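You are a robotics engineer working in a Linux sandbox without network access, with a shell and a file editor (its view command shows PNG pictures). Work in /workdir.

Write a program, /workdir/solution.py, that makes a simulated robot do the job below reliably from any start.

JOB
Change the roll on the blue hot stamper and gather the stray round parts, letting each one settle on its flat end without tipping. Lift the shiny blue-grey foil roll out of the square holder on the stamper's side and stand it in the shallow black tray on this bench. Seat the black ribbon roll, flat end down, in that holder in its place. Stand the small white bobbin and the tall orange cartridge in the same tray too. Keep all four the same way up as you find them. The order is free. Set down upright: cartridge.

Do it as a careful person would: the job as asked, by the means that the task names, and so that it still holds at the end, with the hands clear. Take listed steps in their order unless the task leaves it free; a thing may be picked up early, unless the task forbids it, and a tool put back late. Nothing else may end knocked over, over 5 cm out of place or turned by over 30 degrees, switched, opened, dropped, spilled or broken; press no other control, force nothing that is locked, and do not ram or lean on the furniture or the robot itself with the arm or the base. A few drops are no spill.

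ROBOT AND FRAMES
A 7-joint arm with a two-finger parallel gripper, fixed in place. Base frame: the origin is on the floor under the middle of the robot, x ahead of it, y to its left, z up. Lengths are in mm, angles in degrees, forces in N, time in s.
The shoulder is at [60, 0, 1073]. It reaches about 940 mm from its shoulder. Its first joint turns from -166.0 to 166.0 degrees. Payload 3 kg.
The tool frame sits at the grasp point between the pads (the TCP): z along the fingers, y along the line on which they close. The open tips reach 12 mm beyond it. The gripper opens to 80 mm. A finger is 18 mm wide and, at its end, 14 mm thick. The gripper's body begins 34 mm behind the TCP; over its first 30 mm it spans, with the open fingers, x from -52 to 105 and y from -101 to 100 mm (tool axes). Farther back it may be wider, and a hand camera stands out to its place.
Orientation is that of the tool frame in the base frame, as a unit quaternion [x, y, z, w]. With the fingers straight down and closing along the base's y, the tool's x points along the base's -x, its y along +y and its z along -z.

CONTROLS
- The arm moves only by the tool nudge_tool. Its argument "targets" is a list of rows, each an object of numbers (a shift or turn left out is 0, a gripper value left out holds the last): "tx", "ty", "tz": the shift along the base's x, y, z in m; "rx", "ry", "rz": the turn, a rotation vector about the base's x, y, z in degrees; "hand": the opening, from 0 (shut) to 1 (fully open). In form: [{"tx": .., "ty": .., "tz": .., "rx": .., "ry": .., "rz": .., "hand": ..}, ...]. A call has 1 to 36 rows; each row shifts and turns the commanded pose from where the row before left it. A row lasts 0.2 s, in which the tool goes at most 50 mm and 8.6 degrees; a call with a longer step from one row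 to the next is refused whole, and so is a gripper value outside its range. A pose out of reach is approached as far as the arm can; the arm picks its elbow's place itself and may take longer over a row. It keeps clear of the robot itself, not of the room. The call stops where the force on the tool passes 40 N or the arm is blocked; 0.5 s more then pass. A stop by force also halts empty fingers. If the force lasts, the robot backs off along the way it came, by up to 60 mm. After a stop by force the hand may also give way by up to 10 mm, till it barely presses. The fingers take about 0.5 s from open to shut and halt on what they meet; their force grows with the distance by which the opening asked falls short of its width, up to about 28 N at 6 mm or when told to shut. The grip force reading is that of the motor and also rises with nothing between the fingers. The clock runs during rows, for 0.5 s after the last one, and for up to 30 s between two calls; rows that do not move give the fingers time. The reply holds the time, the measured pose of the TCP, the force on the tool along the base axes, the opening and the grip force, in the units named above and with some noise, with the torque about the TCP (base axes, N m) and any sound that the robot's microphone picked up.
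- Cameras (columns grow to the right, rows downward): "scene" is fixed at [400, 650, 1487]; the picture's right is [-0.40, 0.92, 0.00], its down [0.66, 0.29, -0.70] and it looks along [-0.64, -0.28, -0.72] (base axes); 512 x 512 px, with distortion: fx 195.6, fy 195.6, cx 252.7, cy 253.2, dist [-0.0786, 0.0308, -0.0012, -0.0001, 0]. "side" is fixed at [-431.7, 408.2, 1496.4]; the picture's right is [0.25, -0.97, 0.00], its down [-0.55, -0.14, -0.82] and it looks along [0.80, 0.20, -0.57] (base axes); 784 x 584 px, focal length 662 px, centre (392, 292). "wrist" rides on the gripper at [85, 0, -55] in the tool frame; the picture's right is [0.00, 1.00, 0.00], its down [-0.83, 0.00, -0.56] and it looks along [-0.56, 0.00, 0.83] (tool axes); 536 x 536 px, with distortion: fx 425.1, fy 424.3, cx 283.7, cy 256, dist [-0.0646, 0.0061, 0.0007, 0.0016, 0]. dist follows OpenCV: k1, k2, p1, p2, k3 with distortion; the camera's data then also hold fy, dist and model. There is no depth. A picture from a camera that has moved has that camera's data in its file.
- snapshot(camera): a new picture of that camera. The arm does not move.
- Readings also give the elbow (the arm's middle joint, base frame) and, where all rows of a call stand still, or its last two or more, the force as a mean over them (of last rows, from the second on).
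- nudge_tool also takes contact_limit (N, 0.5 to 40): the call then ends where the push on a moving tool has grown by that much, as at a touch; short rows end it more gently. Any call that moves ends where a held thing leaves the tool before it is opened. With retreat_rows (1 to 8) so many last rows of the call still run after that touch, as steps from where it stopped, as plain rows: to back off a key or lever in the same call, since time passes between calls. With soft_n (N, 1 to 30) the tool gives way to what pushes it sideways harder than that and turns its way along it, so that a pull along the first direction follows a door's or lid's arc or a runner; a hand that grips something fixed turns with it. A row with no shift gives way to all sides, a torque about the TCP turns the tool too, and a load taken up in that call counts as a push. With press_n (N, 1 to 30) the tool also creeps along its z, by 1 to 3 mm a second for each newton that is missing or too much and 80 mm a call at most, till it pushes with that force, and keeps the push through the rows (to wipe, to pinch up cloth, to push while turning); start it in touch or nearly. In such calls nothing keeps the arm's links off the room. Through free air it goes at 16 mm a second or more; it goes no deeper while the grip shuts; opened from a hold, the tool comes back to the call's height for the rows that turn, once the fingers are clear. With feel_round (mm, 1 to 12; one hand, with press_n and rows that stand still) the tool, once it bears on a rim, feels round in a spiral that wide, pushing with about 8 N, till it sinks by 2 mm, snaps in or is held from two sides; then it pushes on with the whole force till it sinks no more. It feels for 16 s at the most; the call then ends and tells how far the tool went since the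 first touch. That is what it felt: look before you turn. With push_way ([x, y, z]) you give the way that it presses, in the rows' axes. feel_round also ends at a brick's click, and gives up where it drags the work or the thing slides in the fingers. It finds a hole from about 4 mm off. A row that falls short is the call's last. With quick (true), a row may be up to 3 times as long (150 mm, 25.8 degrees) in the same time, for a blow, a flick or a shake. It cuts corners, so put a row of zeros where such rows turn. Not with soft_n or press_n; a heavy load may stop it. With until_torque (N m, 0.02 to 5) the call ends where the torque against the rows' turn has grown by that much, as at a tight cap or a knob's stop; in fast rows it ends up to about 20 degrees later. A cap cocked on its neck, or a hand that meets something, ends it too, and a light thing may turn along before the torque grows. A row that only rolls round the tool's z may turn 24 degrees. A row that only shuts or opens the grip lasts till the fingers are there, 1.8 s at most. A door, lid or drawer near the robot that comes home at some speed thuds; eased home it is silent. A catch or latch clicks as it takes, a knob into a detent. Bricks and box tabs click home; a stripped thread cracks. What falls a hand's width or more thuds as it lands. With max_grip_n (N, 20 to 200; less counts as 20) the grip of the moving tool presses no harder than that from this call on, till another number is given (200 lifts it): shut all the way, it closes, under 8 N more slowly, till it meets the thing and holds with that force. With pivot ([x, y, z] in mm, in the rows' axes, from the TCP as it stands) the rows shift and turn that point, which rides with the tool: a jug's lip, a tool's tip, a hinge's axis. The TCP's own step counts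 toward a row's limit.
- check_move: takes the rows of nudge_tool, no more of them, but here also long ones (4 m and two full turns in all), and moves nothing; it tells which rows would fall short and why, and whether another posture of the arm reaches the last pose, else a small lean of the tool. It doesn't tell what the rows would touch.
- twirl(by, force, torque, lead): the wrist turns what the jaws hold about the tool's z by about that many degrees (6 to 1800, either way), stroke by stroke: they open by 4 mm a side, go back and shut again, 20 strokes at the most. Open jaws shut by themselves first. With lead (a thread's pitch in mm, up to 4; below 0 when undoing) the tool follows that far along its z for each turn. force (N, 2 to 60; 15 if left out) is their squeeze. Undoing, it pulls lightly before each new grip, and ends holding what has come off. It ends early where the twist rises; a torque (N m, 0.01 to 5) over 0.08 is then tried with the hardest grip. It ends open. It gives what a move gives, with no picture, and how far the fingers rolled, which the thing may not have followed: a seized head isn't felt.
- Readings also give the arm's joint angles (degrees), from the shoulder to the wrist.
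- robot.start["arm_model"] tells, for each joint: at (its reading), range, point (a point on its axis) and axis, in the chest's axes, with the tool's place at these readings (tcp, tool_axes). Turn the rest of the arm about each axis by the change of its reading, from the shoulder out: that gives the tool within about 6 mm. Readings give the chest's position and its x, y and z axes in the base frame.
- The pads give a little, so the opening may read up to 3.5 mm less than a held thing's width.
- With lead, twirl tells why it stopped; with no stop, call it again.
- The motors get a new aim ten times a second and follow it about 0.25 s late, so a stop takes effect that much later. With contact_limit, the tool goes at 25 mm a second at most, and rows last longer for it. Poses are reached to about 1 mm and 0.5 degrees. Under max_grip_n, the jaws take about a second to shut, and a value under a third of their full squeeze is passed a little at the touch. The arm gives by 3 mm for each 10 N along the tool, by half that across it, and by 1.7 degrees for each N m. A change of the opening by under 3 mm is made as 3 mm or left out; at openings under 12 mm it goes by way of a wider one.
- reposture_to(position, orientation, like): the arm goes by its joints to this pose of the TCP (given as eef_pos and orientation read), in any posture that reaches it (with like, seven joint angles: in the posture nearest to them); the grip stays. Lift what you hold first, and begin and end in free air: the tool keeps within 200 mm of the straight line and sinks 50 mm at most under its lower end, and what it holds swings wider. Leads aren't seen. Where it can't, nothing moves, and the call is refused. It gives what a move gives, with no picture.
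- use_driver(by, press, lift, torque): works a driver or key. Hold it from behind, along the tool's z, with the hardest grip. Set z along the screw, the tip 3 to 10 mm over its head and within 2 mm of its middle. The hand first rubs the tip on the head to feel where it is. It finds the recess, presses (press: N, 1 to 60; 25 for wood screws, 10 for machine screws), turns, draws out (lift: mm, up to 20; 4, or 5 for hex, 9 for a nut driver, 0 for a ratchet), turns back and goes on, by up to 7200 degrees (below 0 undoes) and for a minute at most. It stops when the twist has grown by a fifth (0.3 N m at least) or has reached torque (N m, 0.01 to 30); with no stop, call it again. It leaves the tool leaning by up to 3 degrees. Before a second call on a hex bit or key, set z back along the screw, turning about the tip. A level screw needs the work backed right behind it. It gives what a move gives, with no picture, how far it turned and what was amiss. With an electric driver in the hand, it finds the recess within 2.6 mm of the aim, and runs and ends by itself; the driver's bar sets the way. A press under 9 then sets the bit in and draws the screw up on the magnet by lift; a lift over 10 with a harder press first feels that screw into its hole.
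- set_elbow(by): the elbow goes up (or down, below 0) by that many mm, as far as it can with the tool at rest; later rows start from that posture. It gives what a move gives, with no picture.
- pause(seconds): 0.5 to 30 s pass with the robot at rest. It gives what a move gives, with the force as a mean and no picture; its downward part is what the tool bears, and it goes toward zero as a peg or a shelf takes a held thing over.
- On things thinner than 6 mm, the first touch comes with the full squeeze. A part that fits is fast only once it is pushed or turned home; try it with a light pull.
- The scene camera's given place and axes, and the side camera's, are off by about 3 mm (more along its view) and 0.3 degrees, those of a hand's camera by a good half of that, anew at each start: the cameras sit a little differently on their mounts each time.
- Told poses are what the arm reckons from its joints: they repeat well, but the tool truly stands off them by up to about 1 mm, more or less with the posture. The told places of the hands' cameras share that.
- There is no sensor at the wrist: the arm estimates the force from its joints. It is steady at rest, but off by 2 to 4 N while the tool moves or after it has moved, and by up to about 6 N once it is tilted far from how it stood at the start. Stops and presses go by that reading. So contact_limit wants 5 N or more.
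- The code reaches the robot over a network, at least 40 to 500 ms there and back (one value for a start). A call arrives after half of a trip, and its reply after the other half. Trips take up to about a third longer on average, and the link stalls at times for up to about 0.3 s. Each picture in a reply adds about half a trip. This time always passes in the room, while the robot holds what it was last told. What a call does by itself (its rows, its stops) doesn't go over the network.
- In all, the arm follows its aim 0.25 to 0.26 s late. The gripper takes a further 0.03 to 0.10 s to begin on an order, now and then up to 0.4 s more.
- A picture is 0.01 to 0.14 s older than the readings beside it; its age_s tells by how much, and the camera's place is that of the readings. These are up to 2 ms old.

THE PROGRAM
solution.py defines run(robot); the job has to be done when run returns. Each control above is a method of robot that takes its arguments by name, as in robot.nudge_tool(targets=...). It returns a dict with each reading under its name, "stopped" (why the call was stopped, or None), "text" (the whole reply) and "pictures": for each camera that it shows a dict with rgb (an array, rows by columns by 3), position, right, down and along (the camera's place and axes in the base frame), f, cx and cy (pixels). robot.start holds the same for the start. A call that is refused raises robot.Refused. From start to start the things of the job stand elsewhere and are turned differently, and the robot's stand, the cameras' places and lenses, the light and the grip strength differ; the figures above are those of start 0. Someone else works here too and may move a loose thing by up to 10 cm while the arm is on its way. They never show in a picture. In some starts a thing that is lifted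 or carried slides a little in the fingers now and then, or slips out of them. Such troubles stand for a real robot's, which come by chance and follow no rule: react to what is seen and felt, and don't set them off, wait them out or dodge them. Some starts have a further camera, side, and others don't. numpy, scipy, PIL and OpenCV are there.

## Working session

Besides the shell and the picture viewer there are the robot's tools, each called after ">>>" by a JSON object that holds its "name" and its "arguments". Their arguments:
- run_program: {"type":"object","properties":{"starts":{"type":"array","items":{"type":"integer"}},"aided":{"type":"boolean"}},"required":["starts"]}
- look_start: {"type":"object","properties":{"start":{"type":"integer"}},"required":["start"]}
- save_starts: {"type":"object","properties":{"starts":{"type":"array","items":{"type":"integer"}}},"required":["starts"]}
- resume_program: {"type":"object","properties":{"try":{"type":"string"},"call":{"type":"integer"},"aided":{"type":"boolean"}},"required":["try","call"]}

Start 0 reads:
time_s: 0.0
eef_pos: [-46.4, 483.1, 1273.6]
orientation: [0.0, 1.0, 0.0, 0.0]
force: [0.0, 0.0, 0.0]
ft_torque: [0.0, 0.0, 0.0]
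grip_width: 80.0
grasp_force: 0.1
joint angles: [47.4, -16.7, 46.2, 100.5, 11.9, 91.1, 92.6]
elbow: [-7.9, 14.1, 1392.0]
chest position: [-0.1, 0.2, 1073.0]
chest axes: [[1.0, -0.0002, 0.0], [0.0002, 1.0, 0.0], [0.0, 0.0, 1.0]]
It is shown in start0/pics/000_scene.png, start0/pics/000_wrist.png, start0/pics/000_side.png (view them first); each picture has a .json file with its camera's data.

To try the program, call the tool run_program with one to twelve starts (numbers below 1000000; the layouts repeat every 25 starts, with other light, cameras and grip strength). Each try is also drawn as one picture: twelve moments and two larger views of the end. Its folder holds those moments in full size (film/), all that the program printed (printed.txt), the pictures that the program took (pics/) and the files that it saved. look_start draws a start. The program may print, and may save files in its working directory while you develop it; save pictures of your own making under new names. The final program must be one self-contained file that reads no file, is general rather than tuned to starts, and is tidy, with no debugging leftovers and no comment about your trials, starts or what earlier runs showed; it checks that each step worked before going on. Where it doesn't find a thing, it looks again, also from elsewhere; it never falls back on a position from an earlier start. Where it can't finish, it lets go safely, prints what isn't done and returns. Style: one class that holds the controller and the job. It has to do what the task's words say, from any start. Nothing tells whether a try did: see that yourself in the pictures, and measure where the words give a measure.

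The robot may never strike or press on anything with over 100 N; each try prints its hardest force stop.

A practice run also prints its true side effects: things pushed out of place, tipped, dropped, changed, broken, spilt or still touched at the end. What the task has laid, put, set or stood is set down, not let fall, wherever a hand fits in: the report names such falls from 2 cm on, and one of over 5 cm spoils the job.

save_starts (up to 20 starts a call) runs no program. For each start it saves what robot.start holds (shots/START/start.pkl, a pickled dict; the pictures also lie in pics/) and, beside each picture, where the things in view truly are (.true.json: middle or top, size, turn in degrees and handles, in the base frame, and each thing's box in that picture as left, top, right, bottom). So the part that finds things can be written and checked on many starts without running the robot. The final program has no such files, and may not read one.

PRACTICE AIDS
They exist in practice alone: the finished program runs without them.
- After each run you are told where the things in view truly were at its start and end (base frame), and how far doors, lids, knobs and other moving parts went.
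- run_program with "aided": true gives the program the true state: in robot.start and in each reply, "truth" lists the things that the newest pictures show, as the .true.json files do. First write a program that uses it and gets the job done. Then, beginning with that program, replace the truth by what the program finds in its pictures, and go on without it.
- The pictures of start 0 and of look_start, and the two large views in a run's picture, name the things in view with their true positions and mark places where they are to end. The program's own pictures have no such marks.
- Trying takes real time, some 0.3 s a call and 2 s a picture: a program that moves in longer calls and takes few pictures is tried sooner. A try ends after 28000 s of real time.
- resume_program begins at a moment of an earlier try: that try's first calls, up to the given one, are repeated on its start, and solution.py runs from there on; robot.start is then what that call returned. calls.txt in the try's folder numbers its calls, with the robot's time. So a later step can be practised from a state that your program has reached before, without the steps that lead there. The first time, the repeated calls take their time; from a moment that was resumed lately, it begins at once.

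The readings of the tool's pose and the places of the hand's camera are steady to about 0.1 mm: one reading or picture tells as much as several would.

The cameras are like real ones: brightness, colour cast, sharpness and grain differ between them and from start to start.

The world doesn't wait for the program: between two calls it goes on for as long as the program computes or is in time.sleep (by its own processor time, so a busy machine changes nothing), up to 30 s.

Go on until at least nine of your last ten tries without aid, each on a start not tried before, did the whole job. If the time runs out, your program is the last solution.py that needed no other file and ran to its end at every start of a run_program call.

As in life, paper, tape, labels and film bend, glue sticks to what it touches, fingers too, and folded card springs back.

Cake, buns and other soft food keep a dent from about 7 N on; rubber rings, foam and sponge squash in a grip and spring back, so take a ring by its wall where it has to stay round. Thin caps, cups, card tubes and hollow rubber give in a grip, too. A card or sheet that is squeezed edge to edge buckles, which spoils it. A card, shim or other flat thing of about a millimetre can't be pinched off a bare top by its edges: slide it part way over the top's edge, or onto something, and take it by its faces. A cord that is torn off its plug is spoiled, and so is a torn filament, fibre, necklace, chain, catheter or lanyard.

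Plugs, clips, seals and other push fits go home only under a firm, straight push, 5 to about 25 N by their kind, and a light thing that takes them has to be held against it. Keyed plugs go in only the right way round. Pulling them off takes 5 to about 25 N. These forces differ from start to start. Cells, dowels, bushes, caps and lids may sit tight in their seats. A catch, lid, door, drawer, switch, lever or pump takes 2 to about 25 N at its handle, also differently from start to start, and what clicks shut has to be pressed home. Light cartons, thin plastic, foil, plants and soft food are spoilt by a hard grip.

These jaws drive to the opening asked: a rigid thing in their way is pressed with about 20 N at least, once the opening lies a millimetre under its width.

```bash
cd /workdir; ls -laR . | head -50; for f in start0/pics/*.json; do echo $f; cat $f; echo; done; nproc; python3 -c "import cv2, scipy, numpy; print(cv2.__version__, scipy.__version__, numpy.__version__)"
```

```text
.:
total 16
drwxr-xr-x  4 agent agent 4096 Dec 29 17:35 .
drwxr-xr-x 22 root  root  4096 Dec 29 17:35 ..
drwxr-xr-x  2 agent agent 4096 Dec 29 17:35 pics
drwxr-xr-x  3 agent agent 4096 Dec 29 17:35 start0

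./pics:
total 8
drwxr-xr-x 2 agent agent 4096 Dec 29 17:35 .
drwxr-xr-x 4 agent agent 4096 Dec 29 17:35 ..

./start0:
total 12
drwxr-xr-x 3 agent agent 4096 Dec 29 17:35 .
drwxr-xr-x 4 agent agent 4096 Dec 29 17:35 ..
drwxr-xr-x 2 agent agent 4096 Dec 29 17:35 pics

./start0/pics:
total 1508
drwxr-xr-x 2 agent agent   4096 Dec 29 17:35 .
drwxr-xr-x 3 agent agent   4096 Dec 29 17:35 ..
-rw-r--r-- 1 agent agent    275 Jan  1  1970 000_scene.json
-rw-r--r-- 1 agent agent 410486 Jan  1  1970 000_scene.png
-rw-r--r-- 1 agent agent    194 Jan  1  1970 000_side.json
-rw-r--r-- 1 agent agent 678143 Jan  1  1970 000_side.png
-rw-r--r-- 1 agent agent    270 Jan  1  1970 000_wrist.json
-rw-r--r-- 1 agent agent 428843 Jan  1  1970 000_wrist.png
start0/pics/000_scene.json
{"position": [400.0, 650.0, 1487.0], "right": [-0.403, 0.9152, 0.0], "down": [0.6551, 0.2885, -0.6983], "along": [-0.6391, -0.2814, -0.7158], "f": 195.6, "cx": 252.7, "cy": 253.2, "fy": 195.6, "dist": [-0.0786, 0.0308, -0.0012, -0.0001, 0], "model": "radial", "age_s": 0.053}
start0/pics/000_side.json
{"position": [-431.7, 408.2, 1496.4], "right": [0.247, -0.969, 0.0], "down": [-0.5497, -0.1401, -0.8235], "along": [0.798, 0.2034, -0.5673], "f": 661.7, "cx": 392.0, "cy": 292.0, "age_s": 0.092}
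start0/pics/000_wrist.json
{"position": [-130.7, 482.8, 1328.6], "right": [-0.0007, 1.0, -0.0004], "down": [0.8269, 0.0009, 0.5623], "along": [0.5623, 0.0, -0.8269], "f": 425.1, "cx": 283.7, "cy": 256.0, "fy": 424.3, "dist": [-0.0646, 0.0061, 0.0007, 0.0016, 0], "model": "radial", "age_s": 0.038}
2
4.12.0 1.16.1 2.3.5
```

View /workdir/start0/pics/000_scene.png

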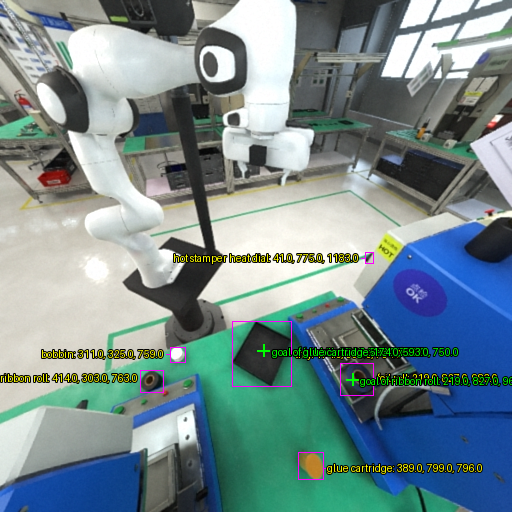

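View /workdir/start0/pics/000_wrist.png

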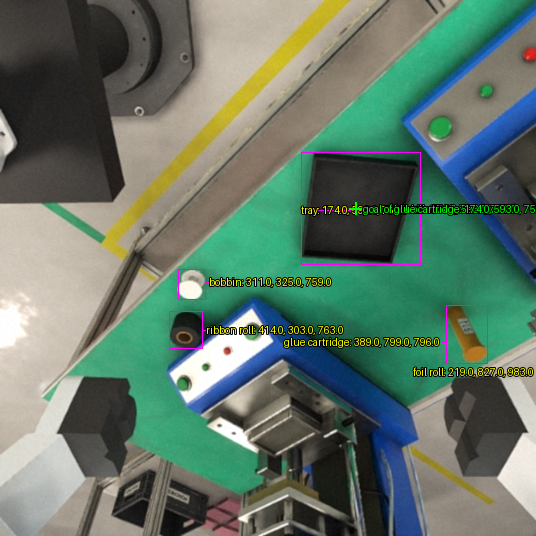

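View /workdir/start0/pics/000_side.png

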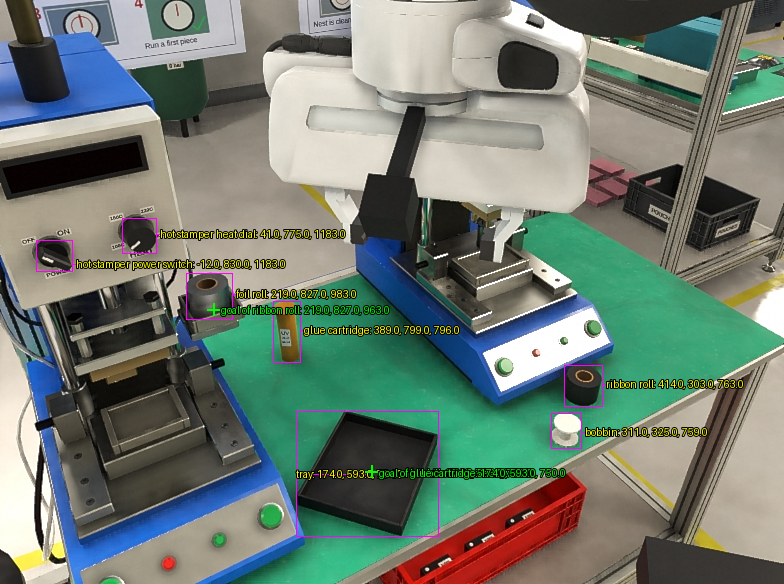

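>>> {"name": "save_starts", "arguments": {"starts": [0,1,2,3,4,5,6,7,8,9,10,11,12,13,14,15,16,17,18,19]}}

```text
shots/0: start.pkl, pics/000_scene.true.json, pics/000_wrist.true.json, pics/000_side.true.json
shots/1: start.pkl, pics/000_scene.true.json, pics/000_wrist.true.json, pics/000_side.true.json
shots/2: start.pkl, pics/000_scene.true.json, pics/000_wrist.true.json, pics/000_side.true.json
shots/3: start.pkl, pics/000_scene.true.json, pics/000_wrist.true.json, pics/000_side.true.json
shots/4: start.pkl, pics/000_scene.true.json, pics/000_wrist.true.json, pics/000_side.true.json
shots/5: start.pkl, pics/000_scene.true.json, pics/000_wrist.true.json, pics/000_side.true.json
shots/6: start.pkl, pics/000_scene.true.json, pics/000_wrist.true.json, pics/000_side.true.json
shots/7: start.pkl, pics/000_scene.true.json, pics/000_wrist.true.json, pics/000_side.true.json
shots/8: start.pkl, pics/000_scene.true.json, pics/000_wrist.true.json, pics/000_side.true.json
shots/9: start.pkl, pics/000_scene.true.json, pics/000_wrist.true.json, pics/000_side.true.json
shots/10: start.pkl, pics/000_scene.true.json, pics/000_wrist.true.json, pics/000_side.true.json
shots/11: start.pkl, pics/000_scene.true.json, pics/000_wrist.true.json, pics/000_side.true.json
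shots/12: start.pkl, pics/000_scene.true.json, pics/000_wrist.true.json, pics/000_side.true.json
shots/13: start.pkl, pics/000_scene.true.json, pics/000_wrist.true.json, pics/000_side.true.json
shots/14: start.pkl, pics/000_scene.true.json, pics/000_wrist.true.json, pics/000_side.true.json
shots/15: start.pkl, pics/000_scene.true.json, pics/000_wrist.true.json, pics/000_side.true.json
shots/16: start.pkl, pics/000_scene.true.json, pics/000_wrist.true.json, pics/000_side.true.json
shots/17: start.pkl, pics/000_scene.true.json, pics/000_wrist.true.json, pics/000_side.true.json
shots/18: start.pkl, pics/000_scene.true.json, pics/000_wrist.true.json, pics/000_side.true.json
shots/19: start.pkl, pics/000_scene.true.json, pics/000_wrist.true.json, pics/000_side.true.json
```

```bash
cd /workdir; ls shots/0 shots/0/pics; cat shots/0/pics/000_scene.true.json; echo; cat shots/0/pics/000_wrist.true.json; echo; python3 -c "
import pickle
d=pickle.load(open('shots/0/start.pkl','rb'))
for k,v in d.items():
    if k=='pictures':
        for c,p in v.items(): print(c,{a:(b if a!='rgb' else b.shape) for a,b in p.items()})
    else: print(k,':',v)
"
```

```text
shots/0:
pics
start.pkl

shots/0/pics:
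000_scene.json
000_scene.png
000_scene.true.json
000_side.json
000_side.png
000_side.true.json
000_wrist.json
000_wrist.png
000_wrist.true.json
{"time_s": 0.0, "things": [{"name": "foil roll", "centre": [219.0, 827.0, 983.0], "size": [56.0, 56.0, 40.0], "yaw": -45.0, "tilt": 0, "foot_top_z": [963.0, 1003.0], "box": [340, 363, 373, 395]}, {"name": "tray", "centre": [174.0, 593.0, 754.0], "size": [150.0, 170.0, 22.0], "yaw": -95.0, "tilt": 0, "foot_top_z": [743.0, 765.0], "box": [232, 321, 291, 386]}, {"name": "ribbon roll", "centre": [414.0, 303.0, 763.0], "size": [54.0, 54.0, 40.0], "yaw": -157.0, "tilt": 0, "foot_top_z": [743.0, 783.0], "box": [140, 370, 163, 392]}, {"name": "hot stamper foil holder", "top": [219.0, 827.0, 963.0], "size": [62.0, 62.0], "yaw": -45.0}, {"name": "bobbin", "centre": [311.0, 325.0, 759.0], "size": [39.0, 39.0, 32.0], "yaw": -163.0, "tilt": 0, "foot_top_z": [743.0, 775.0], "box": [170, 347, 185, 362]}, {"name": "glue cartridge", "centre": [389.0, 799.0, 796.0], "size": [37.0, 37.0, 106.0], "yaw": -80.0, "tilt": 0, "foot_top_z": [743.0, 849.0], "box": [298, 452, 323, 479]}, {"name": "hot stamper heat dial", "centre": [41.0, 775.0, 1183.0], "handles": [[39.0, 773.0, 1183.0]], "moves": "turns", "axis": [0.71, 0.71, 0.0], "pivot": [50.0, 784.0, 1183.0], "now": 0.0, "shut_open": [0.0, 240.0], "box": [365, 252, 373, 263]}, {"name": "hot stamper power switch", "centre": [-12.0, 830.0, 1183.0], "handles": [[-15.0, 827.0, 1183.0]], "moves": "turns", "axis": [0.71, 0.71, 0.0], "pivot": [-3.0, 838.0, 1183.0], "now": 0.0, "shut_open": [0.0, 90.0]}]}
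{"time_s": 0.0, "things": [{"name": "foil roll", "centre": [219.0, 827.0, 983.0], "size": [56.0, 56.0, 40.0], "yaw": -45.0, "tilt": 0, "foot_top_z": [963.0, 1003.0], "box": [544, 311, 578, 368]}, {"name": "tray", "centre": [174.0, 593.0, 754.0], "size": [150.0, 170.0, 22.0], "yaw": -95.0, "tilt": 0, "foot_top_z": [743.0, 765.0], "box": [301, 152, 420, 264]}, {"name": "ribbon roll", "centre": [414.0, 303.0, 763.0], "size": [54.0, 54.0, 40.0], "yaw": -157.0, "tilt": 0, "foot_top_z": [743.0, 783.0], "box": [169, 311, 202, 348]}, {"name": "hot stamper foil holder", "top": [219.0, 827.0, 963.0], "size": [62.0, 62.0], "yaw": -45.0}, {"name": "bobbin", "centre": [311.0, 325.0, 759.0], "size": [39.0, 39.0, 32.0], "yaw": -163.0, "tilt": 0, "foot_top_z": [743.0, 775.0], "box": [178, 269, 205, 299]}, {"name": "glue cartridge", "centre": [389.0, 799.0, 796.0], "size": [37.0, 37.0, 106.0], "yaw": -80.0, "tilt": 0, "foot_top_z": [743.0, 849.0], "box": [446, 305, 487, 363]}, {"name": "hot stamper heat dial", "centre": [41.0, 775.0, 1183.0], "handles": [[39.0, 773.0, 1183.0]], "moves": "turns", "axis": [0.71, 0.71, 0.0], "pivot": [50.0, 784.0, 1183.0], "now": 0.0, "shut_open": [0.0, 240.0]}, {"name": "hot stamper power switch", "centre": [-12.0, 830.0, 1183.0], "handles": [[-15.0, 827.0, 1183.0]], "moves": "turns", "axis": [0.71, 0.71, 0.0], "pivot": [-3.0, 838.0, 1183.0], "now": 0.0, "shut_open": [0.0, 90.0]}]}
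stopped : None
text : time_s: 0.0
eef_pos: [-46.4, 483.1, 1273.6]
orientation: [0.0, 1.0, 0.0, 0.0]
force: [0.0, 0.0, 0.0]
ft_torque: [0.0, 0.0, 0.0]
grip_width: 80.0
grasp_force: 0.1
joint angles: [47.4, -16.7, 46.2, 100.5, 11.9, 91.1, 92.6]
elbow: [-7.9, 14.1, 1392.0]
chest position: [-0.1, 0.2, 1073.0]
chest axes: [[1.0, -0.0002, 0.0], [0.0002, 1.0, 0.0], [0.0, 0.0, 1.0]]
time_s : 0.0
eef_pos : [-46.4, 483.1, 1273.6]
orientation : [0.0, 1.0, 0.0, 0.0]
force : [0.0, 0.0, 0.0]
ft_torque : [0.0, 0.0, 0.0]
grip_width : 80.0
grasp_force : 0.1
joint angles : [47.4, -16.7, 46.2, 100.5, 11.9, 91.1, 92.6]
elbow : [-7.9, 14.1, 1392.0]
chest position : [-0.1, 0.2, 1073.0]
chest axes : [[1.0, -0.0002, 0.0], [0.0002, 1.0, 0.0], [0.0, 0.0, 1.0]]
scene {'position': array([ 400.,  650., 1487.]), 'right': array([-0.403 ,  0.9152,  0.    ]), 'down': array([ 0.6551,  0.2885, -0.6983]), 'along': array([-0.6391, -0.2814, -0.7158]), 'f': 195.6, 'cx': 252.7, 'cy': 253.2, 'fy': 195.6, 'dist': array([-0.0786,  0.0308, -0.0012, -0.0001,  0.    ]), 'model': 'radial', 'age_s': 0.053, 'rgb': (512, 512, 3)}
wrist {'position': array([-130.7,  482.8, 1328.6]), 'right': array([-7.e-04,  1.e+00, -4.e-04]), 'down': array([0.8269, 0.0009, 0.5623]), 'along': array([ 0.5623,  0.    , -0.8269]), 'f': 425.1, 'cx': 283.7, 'cy': 256.0, 'fy': 424.3, 'dist': array([-0.0646,  0.0061,  0.0007,  0.0016,  0.    ]), 'model': 'radial', 'age_s': 0.038, 'rgb': (536, 536, 3)}
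side {'position': array([-431.7,  408.2, 1496.4]), 'right': array([ 0.247, -0.969,  0.   ]), 'down': array([-0.5497, -0.1401, -0.8235]), 'along': array([ 0.798 ,  0.2034, -0.5673]), 'f': 661.7, 'cx': 392.0, 'cy': 292.0, 'age_s': 0.092, 'rgb': (584, 784, 3)}
arm_model : {'at': [47.4, -16.68, 46.17, 100.55, 11.93, 91.13, 92.59], 'range': [[-164.0, 164.0], [-99.0, 99.0], [-164.0, 164.0], [6.0, 174.0], [-164.0, 164.0], [-33.0, 179.0], [-209.0, 119.0]], 'point': [[60.0, 0.0, 0.0], [60.0, 0.0, 0.0], [-1.4, -66.8, 302.7], [-8.2, 13.8, 319.1], [-42.5, 394.9, 407.5], [-42.5, 394.9, 407.5], [-46.4, 482.9, 300.6]], 'axis': [[0.0, 0.0, 1.0], [-0.7361, 0.6768, 0.0], [-0.1943, -0.2113, 0.9579], [-0.9775, -0.0399, -0.2071], [-0.045, 0.9988, 0.0201], [-0.999, -0.045, -0.0004], [0.0003, 0.0005, -1.0]], 'slides': [False, False, False, False, False, False, False], 'tcp': [-46.4, 482.9, 200.6], 'tool_axes': [[-1.0, 0.0001, -0.0003], [0.0001, 1.0, 0.0004], [0.0003, 0.0005, -1.0]]}
```

>>> {"name": "save_starts", "arguments": {"starts": [20,21,22,23,24,25,26,27,28,29,30,31,32,33,34,35,36,37,38,39]}}

```text
shots/20: start.pkl, pics/000_scene.true.json, pics/000_wrist.true.json, pics/000_side.true.json
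shots/21: start.pkl, pics/000_scene.true.json, pics/000_wrist.true.json, pics/000_side.true.json
shots/22: start.pkl, pics/000_scene.true.json, pics/000_wrist.true.json, pics/000_side.true.json
shots/23: start.pkl, pics/000_scene.true.json, pics/000_wrist.true.json, pics/000_side.true.json
shots/24: start.pkl, pics/000_scene.true.json, pics/000_wrist.true.json, pics/000_side.true.json
shots/25: start.pkl, pics/000_scene.true.json, pics/000_wrist.true.json, pics/000_side.true.json
shots/26: start.pkl, pics/000_scene.true.json, pics/000_wrist.true.json, pics/000_side.true.json
shots/27: start.pkl, pics/000_scene.true.json, pics/000_wrist.true.json, pics/000_side.true.json
shots/28: start.pkl, pics/000_scene.true.json, pics/000_wrist.true.json, pics/000_side.true.json
shots/29: start.pkl, pics/000_scene.true.json, pics/000_wrist.true.json, pics/000_side.true.json
shots/30: start.pkl, pics/000_scene.true.json, pics/000_wrist.true.json, pics/000_side.true.json
shots/31: start.pkl, pics/000_scene.true.json, pics/000_wrist.true.json, pics/000_side.true.json
shots/32: start.pkl, pics/000_scene.true.json, pics/000_wrist.true.json, pics/000_side.true.json
shots/33: start.pkl, pics/000_scene.true.json, pics/000_wrist.true.json, pics/000_side.true.json
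shots/34: start.pkl, pics/000_scene.true.json, pics/000_wrist.true.json, pics/000_side.true.json
shots/35: start.pkl, pics/000_scene.true.json, pics/000_wrist.true.json, pics/000_side.true.json
shots/36: start.pkl, pics/000_scene.true.json, pics/000_wrist.true.json, pics/000_side.true.json
shots/37: start.pkl, pics/000_scene.true.json, pics/000_wrist.true.json, pics/000_side.true.json
shots/38: start.pkl, pics/000_scene.true.json, pics/000_wrist.true.json, pics/000_side.true.json
shots/39: start.pkl, pics/000_scene.true.json, pics/000_wrist.true.json, pics/000_side.true.json
```

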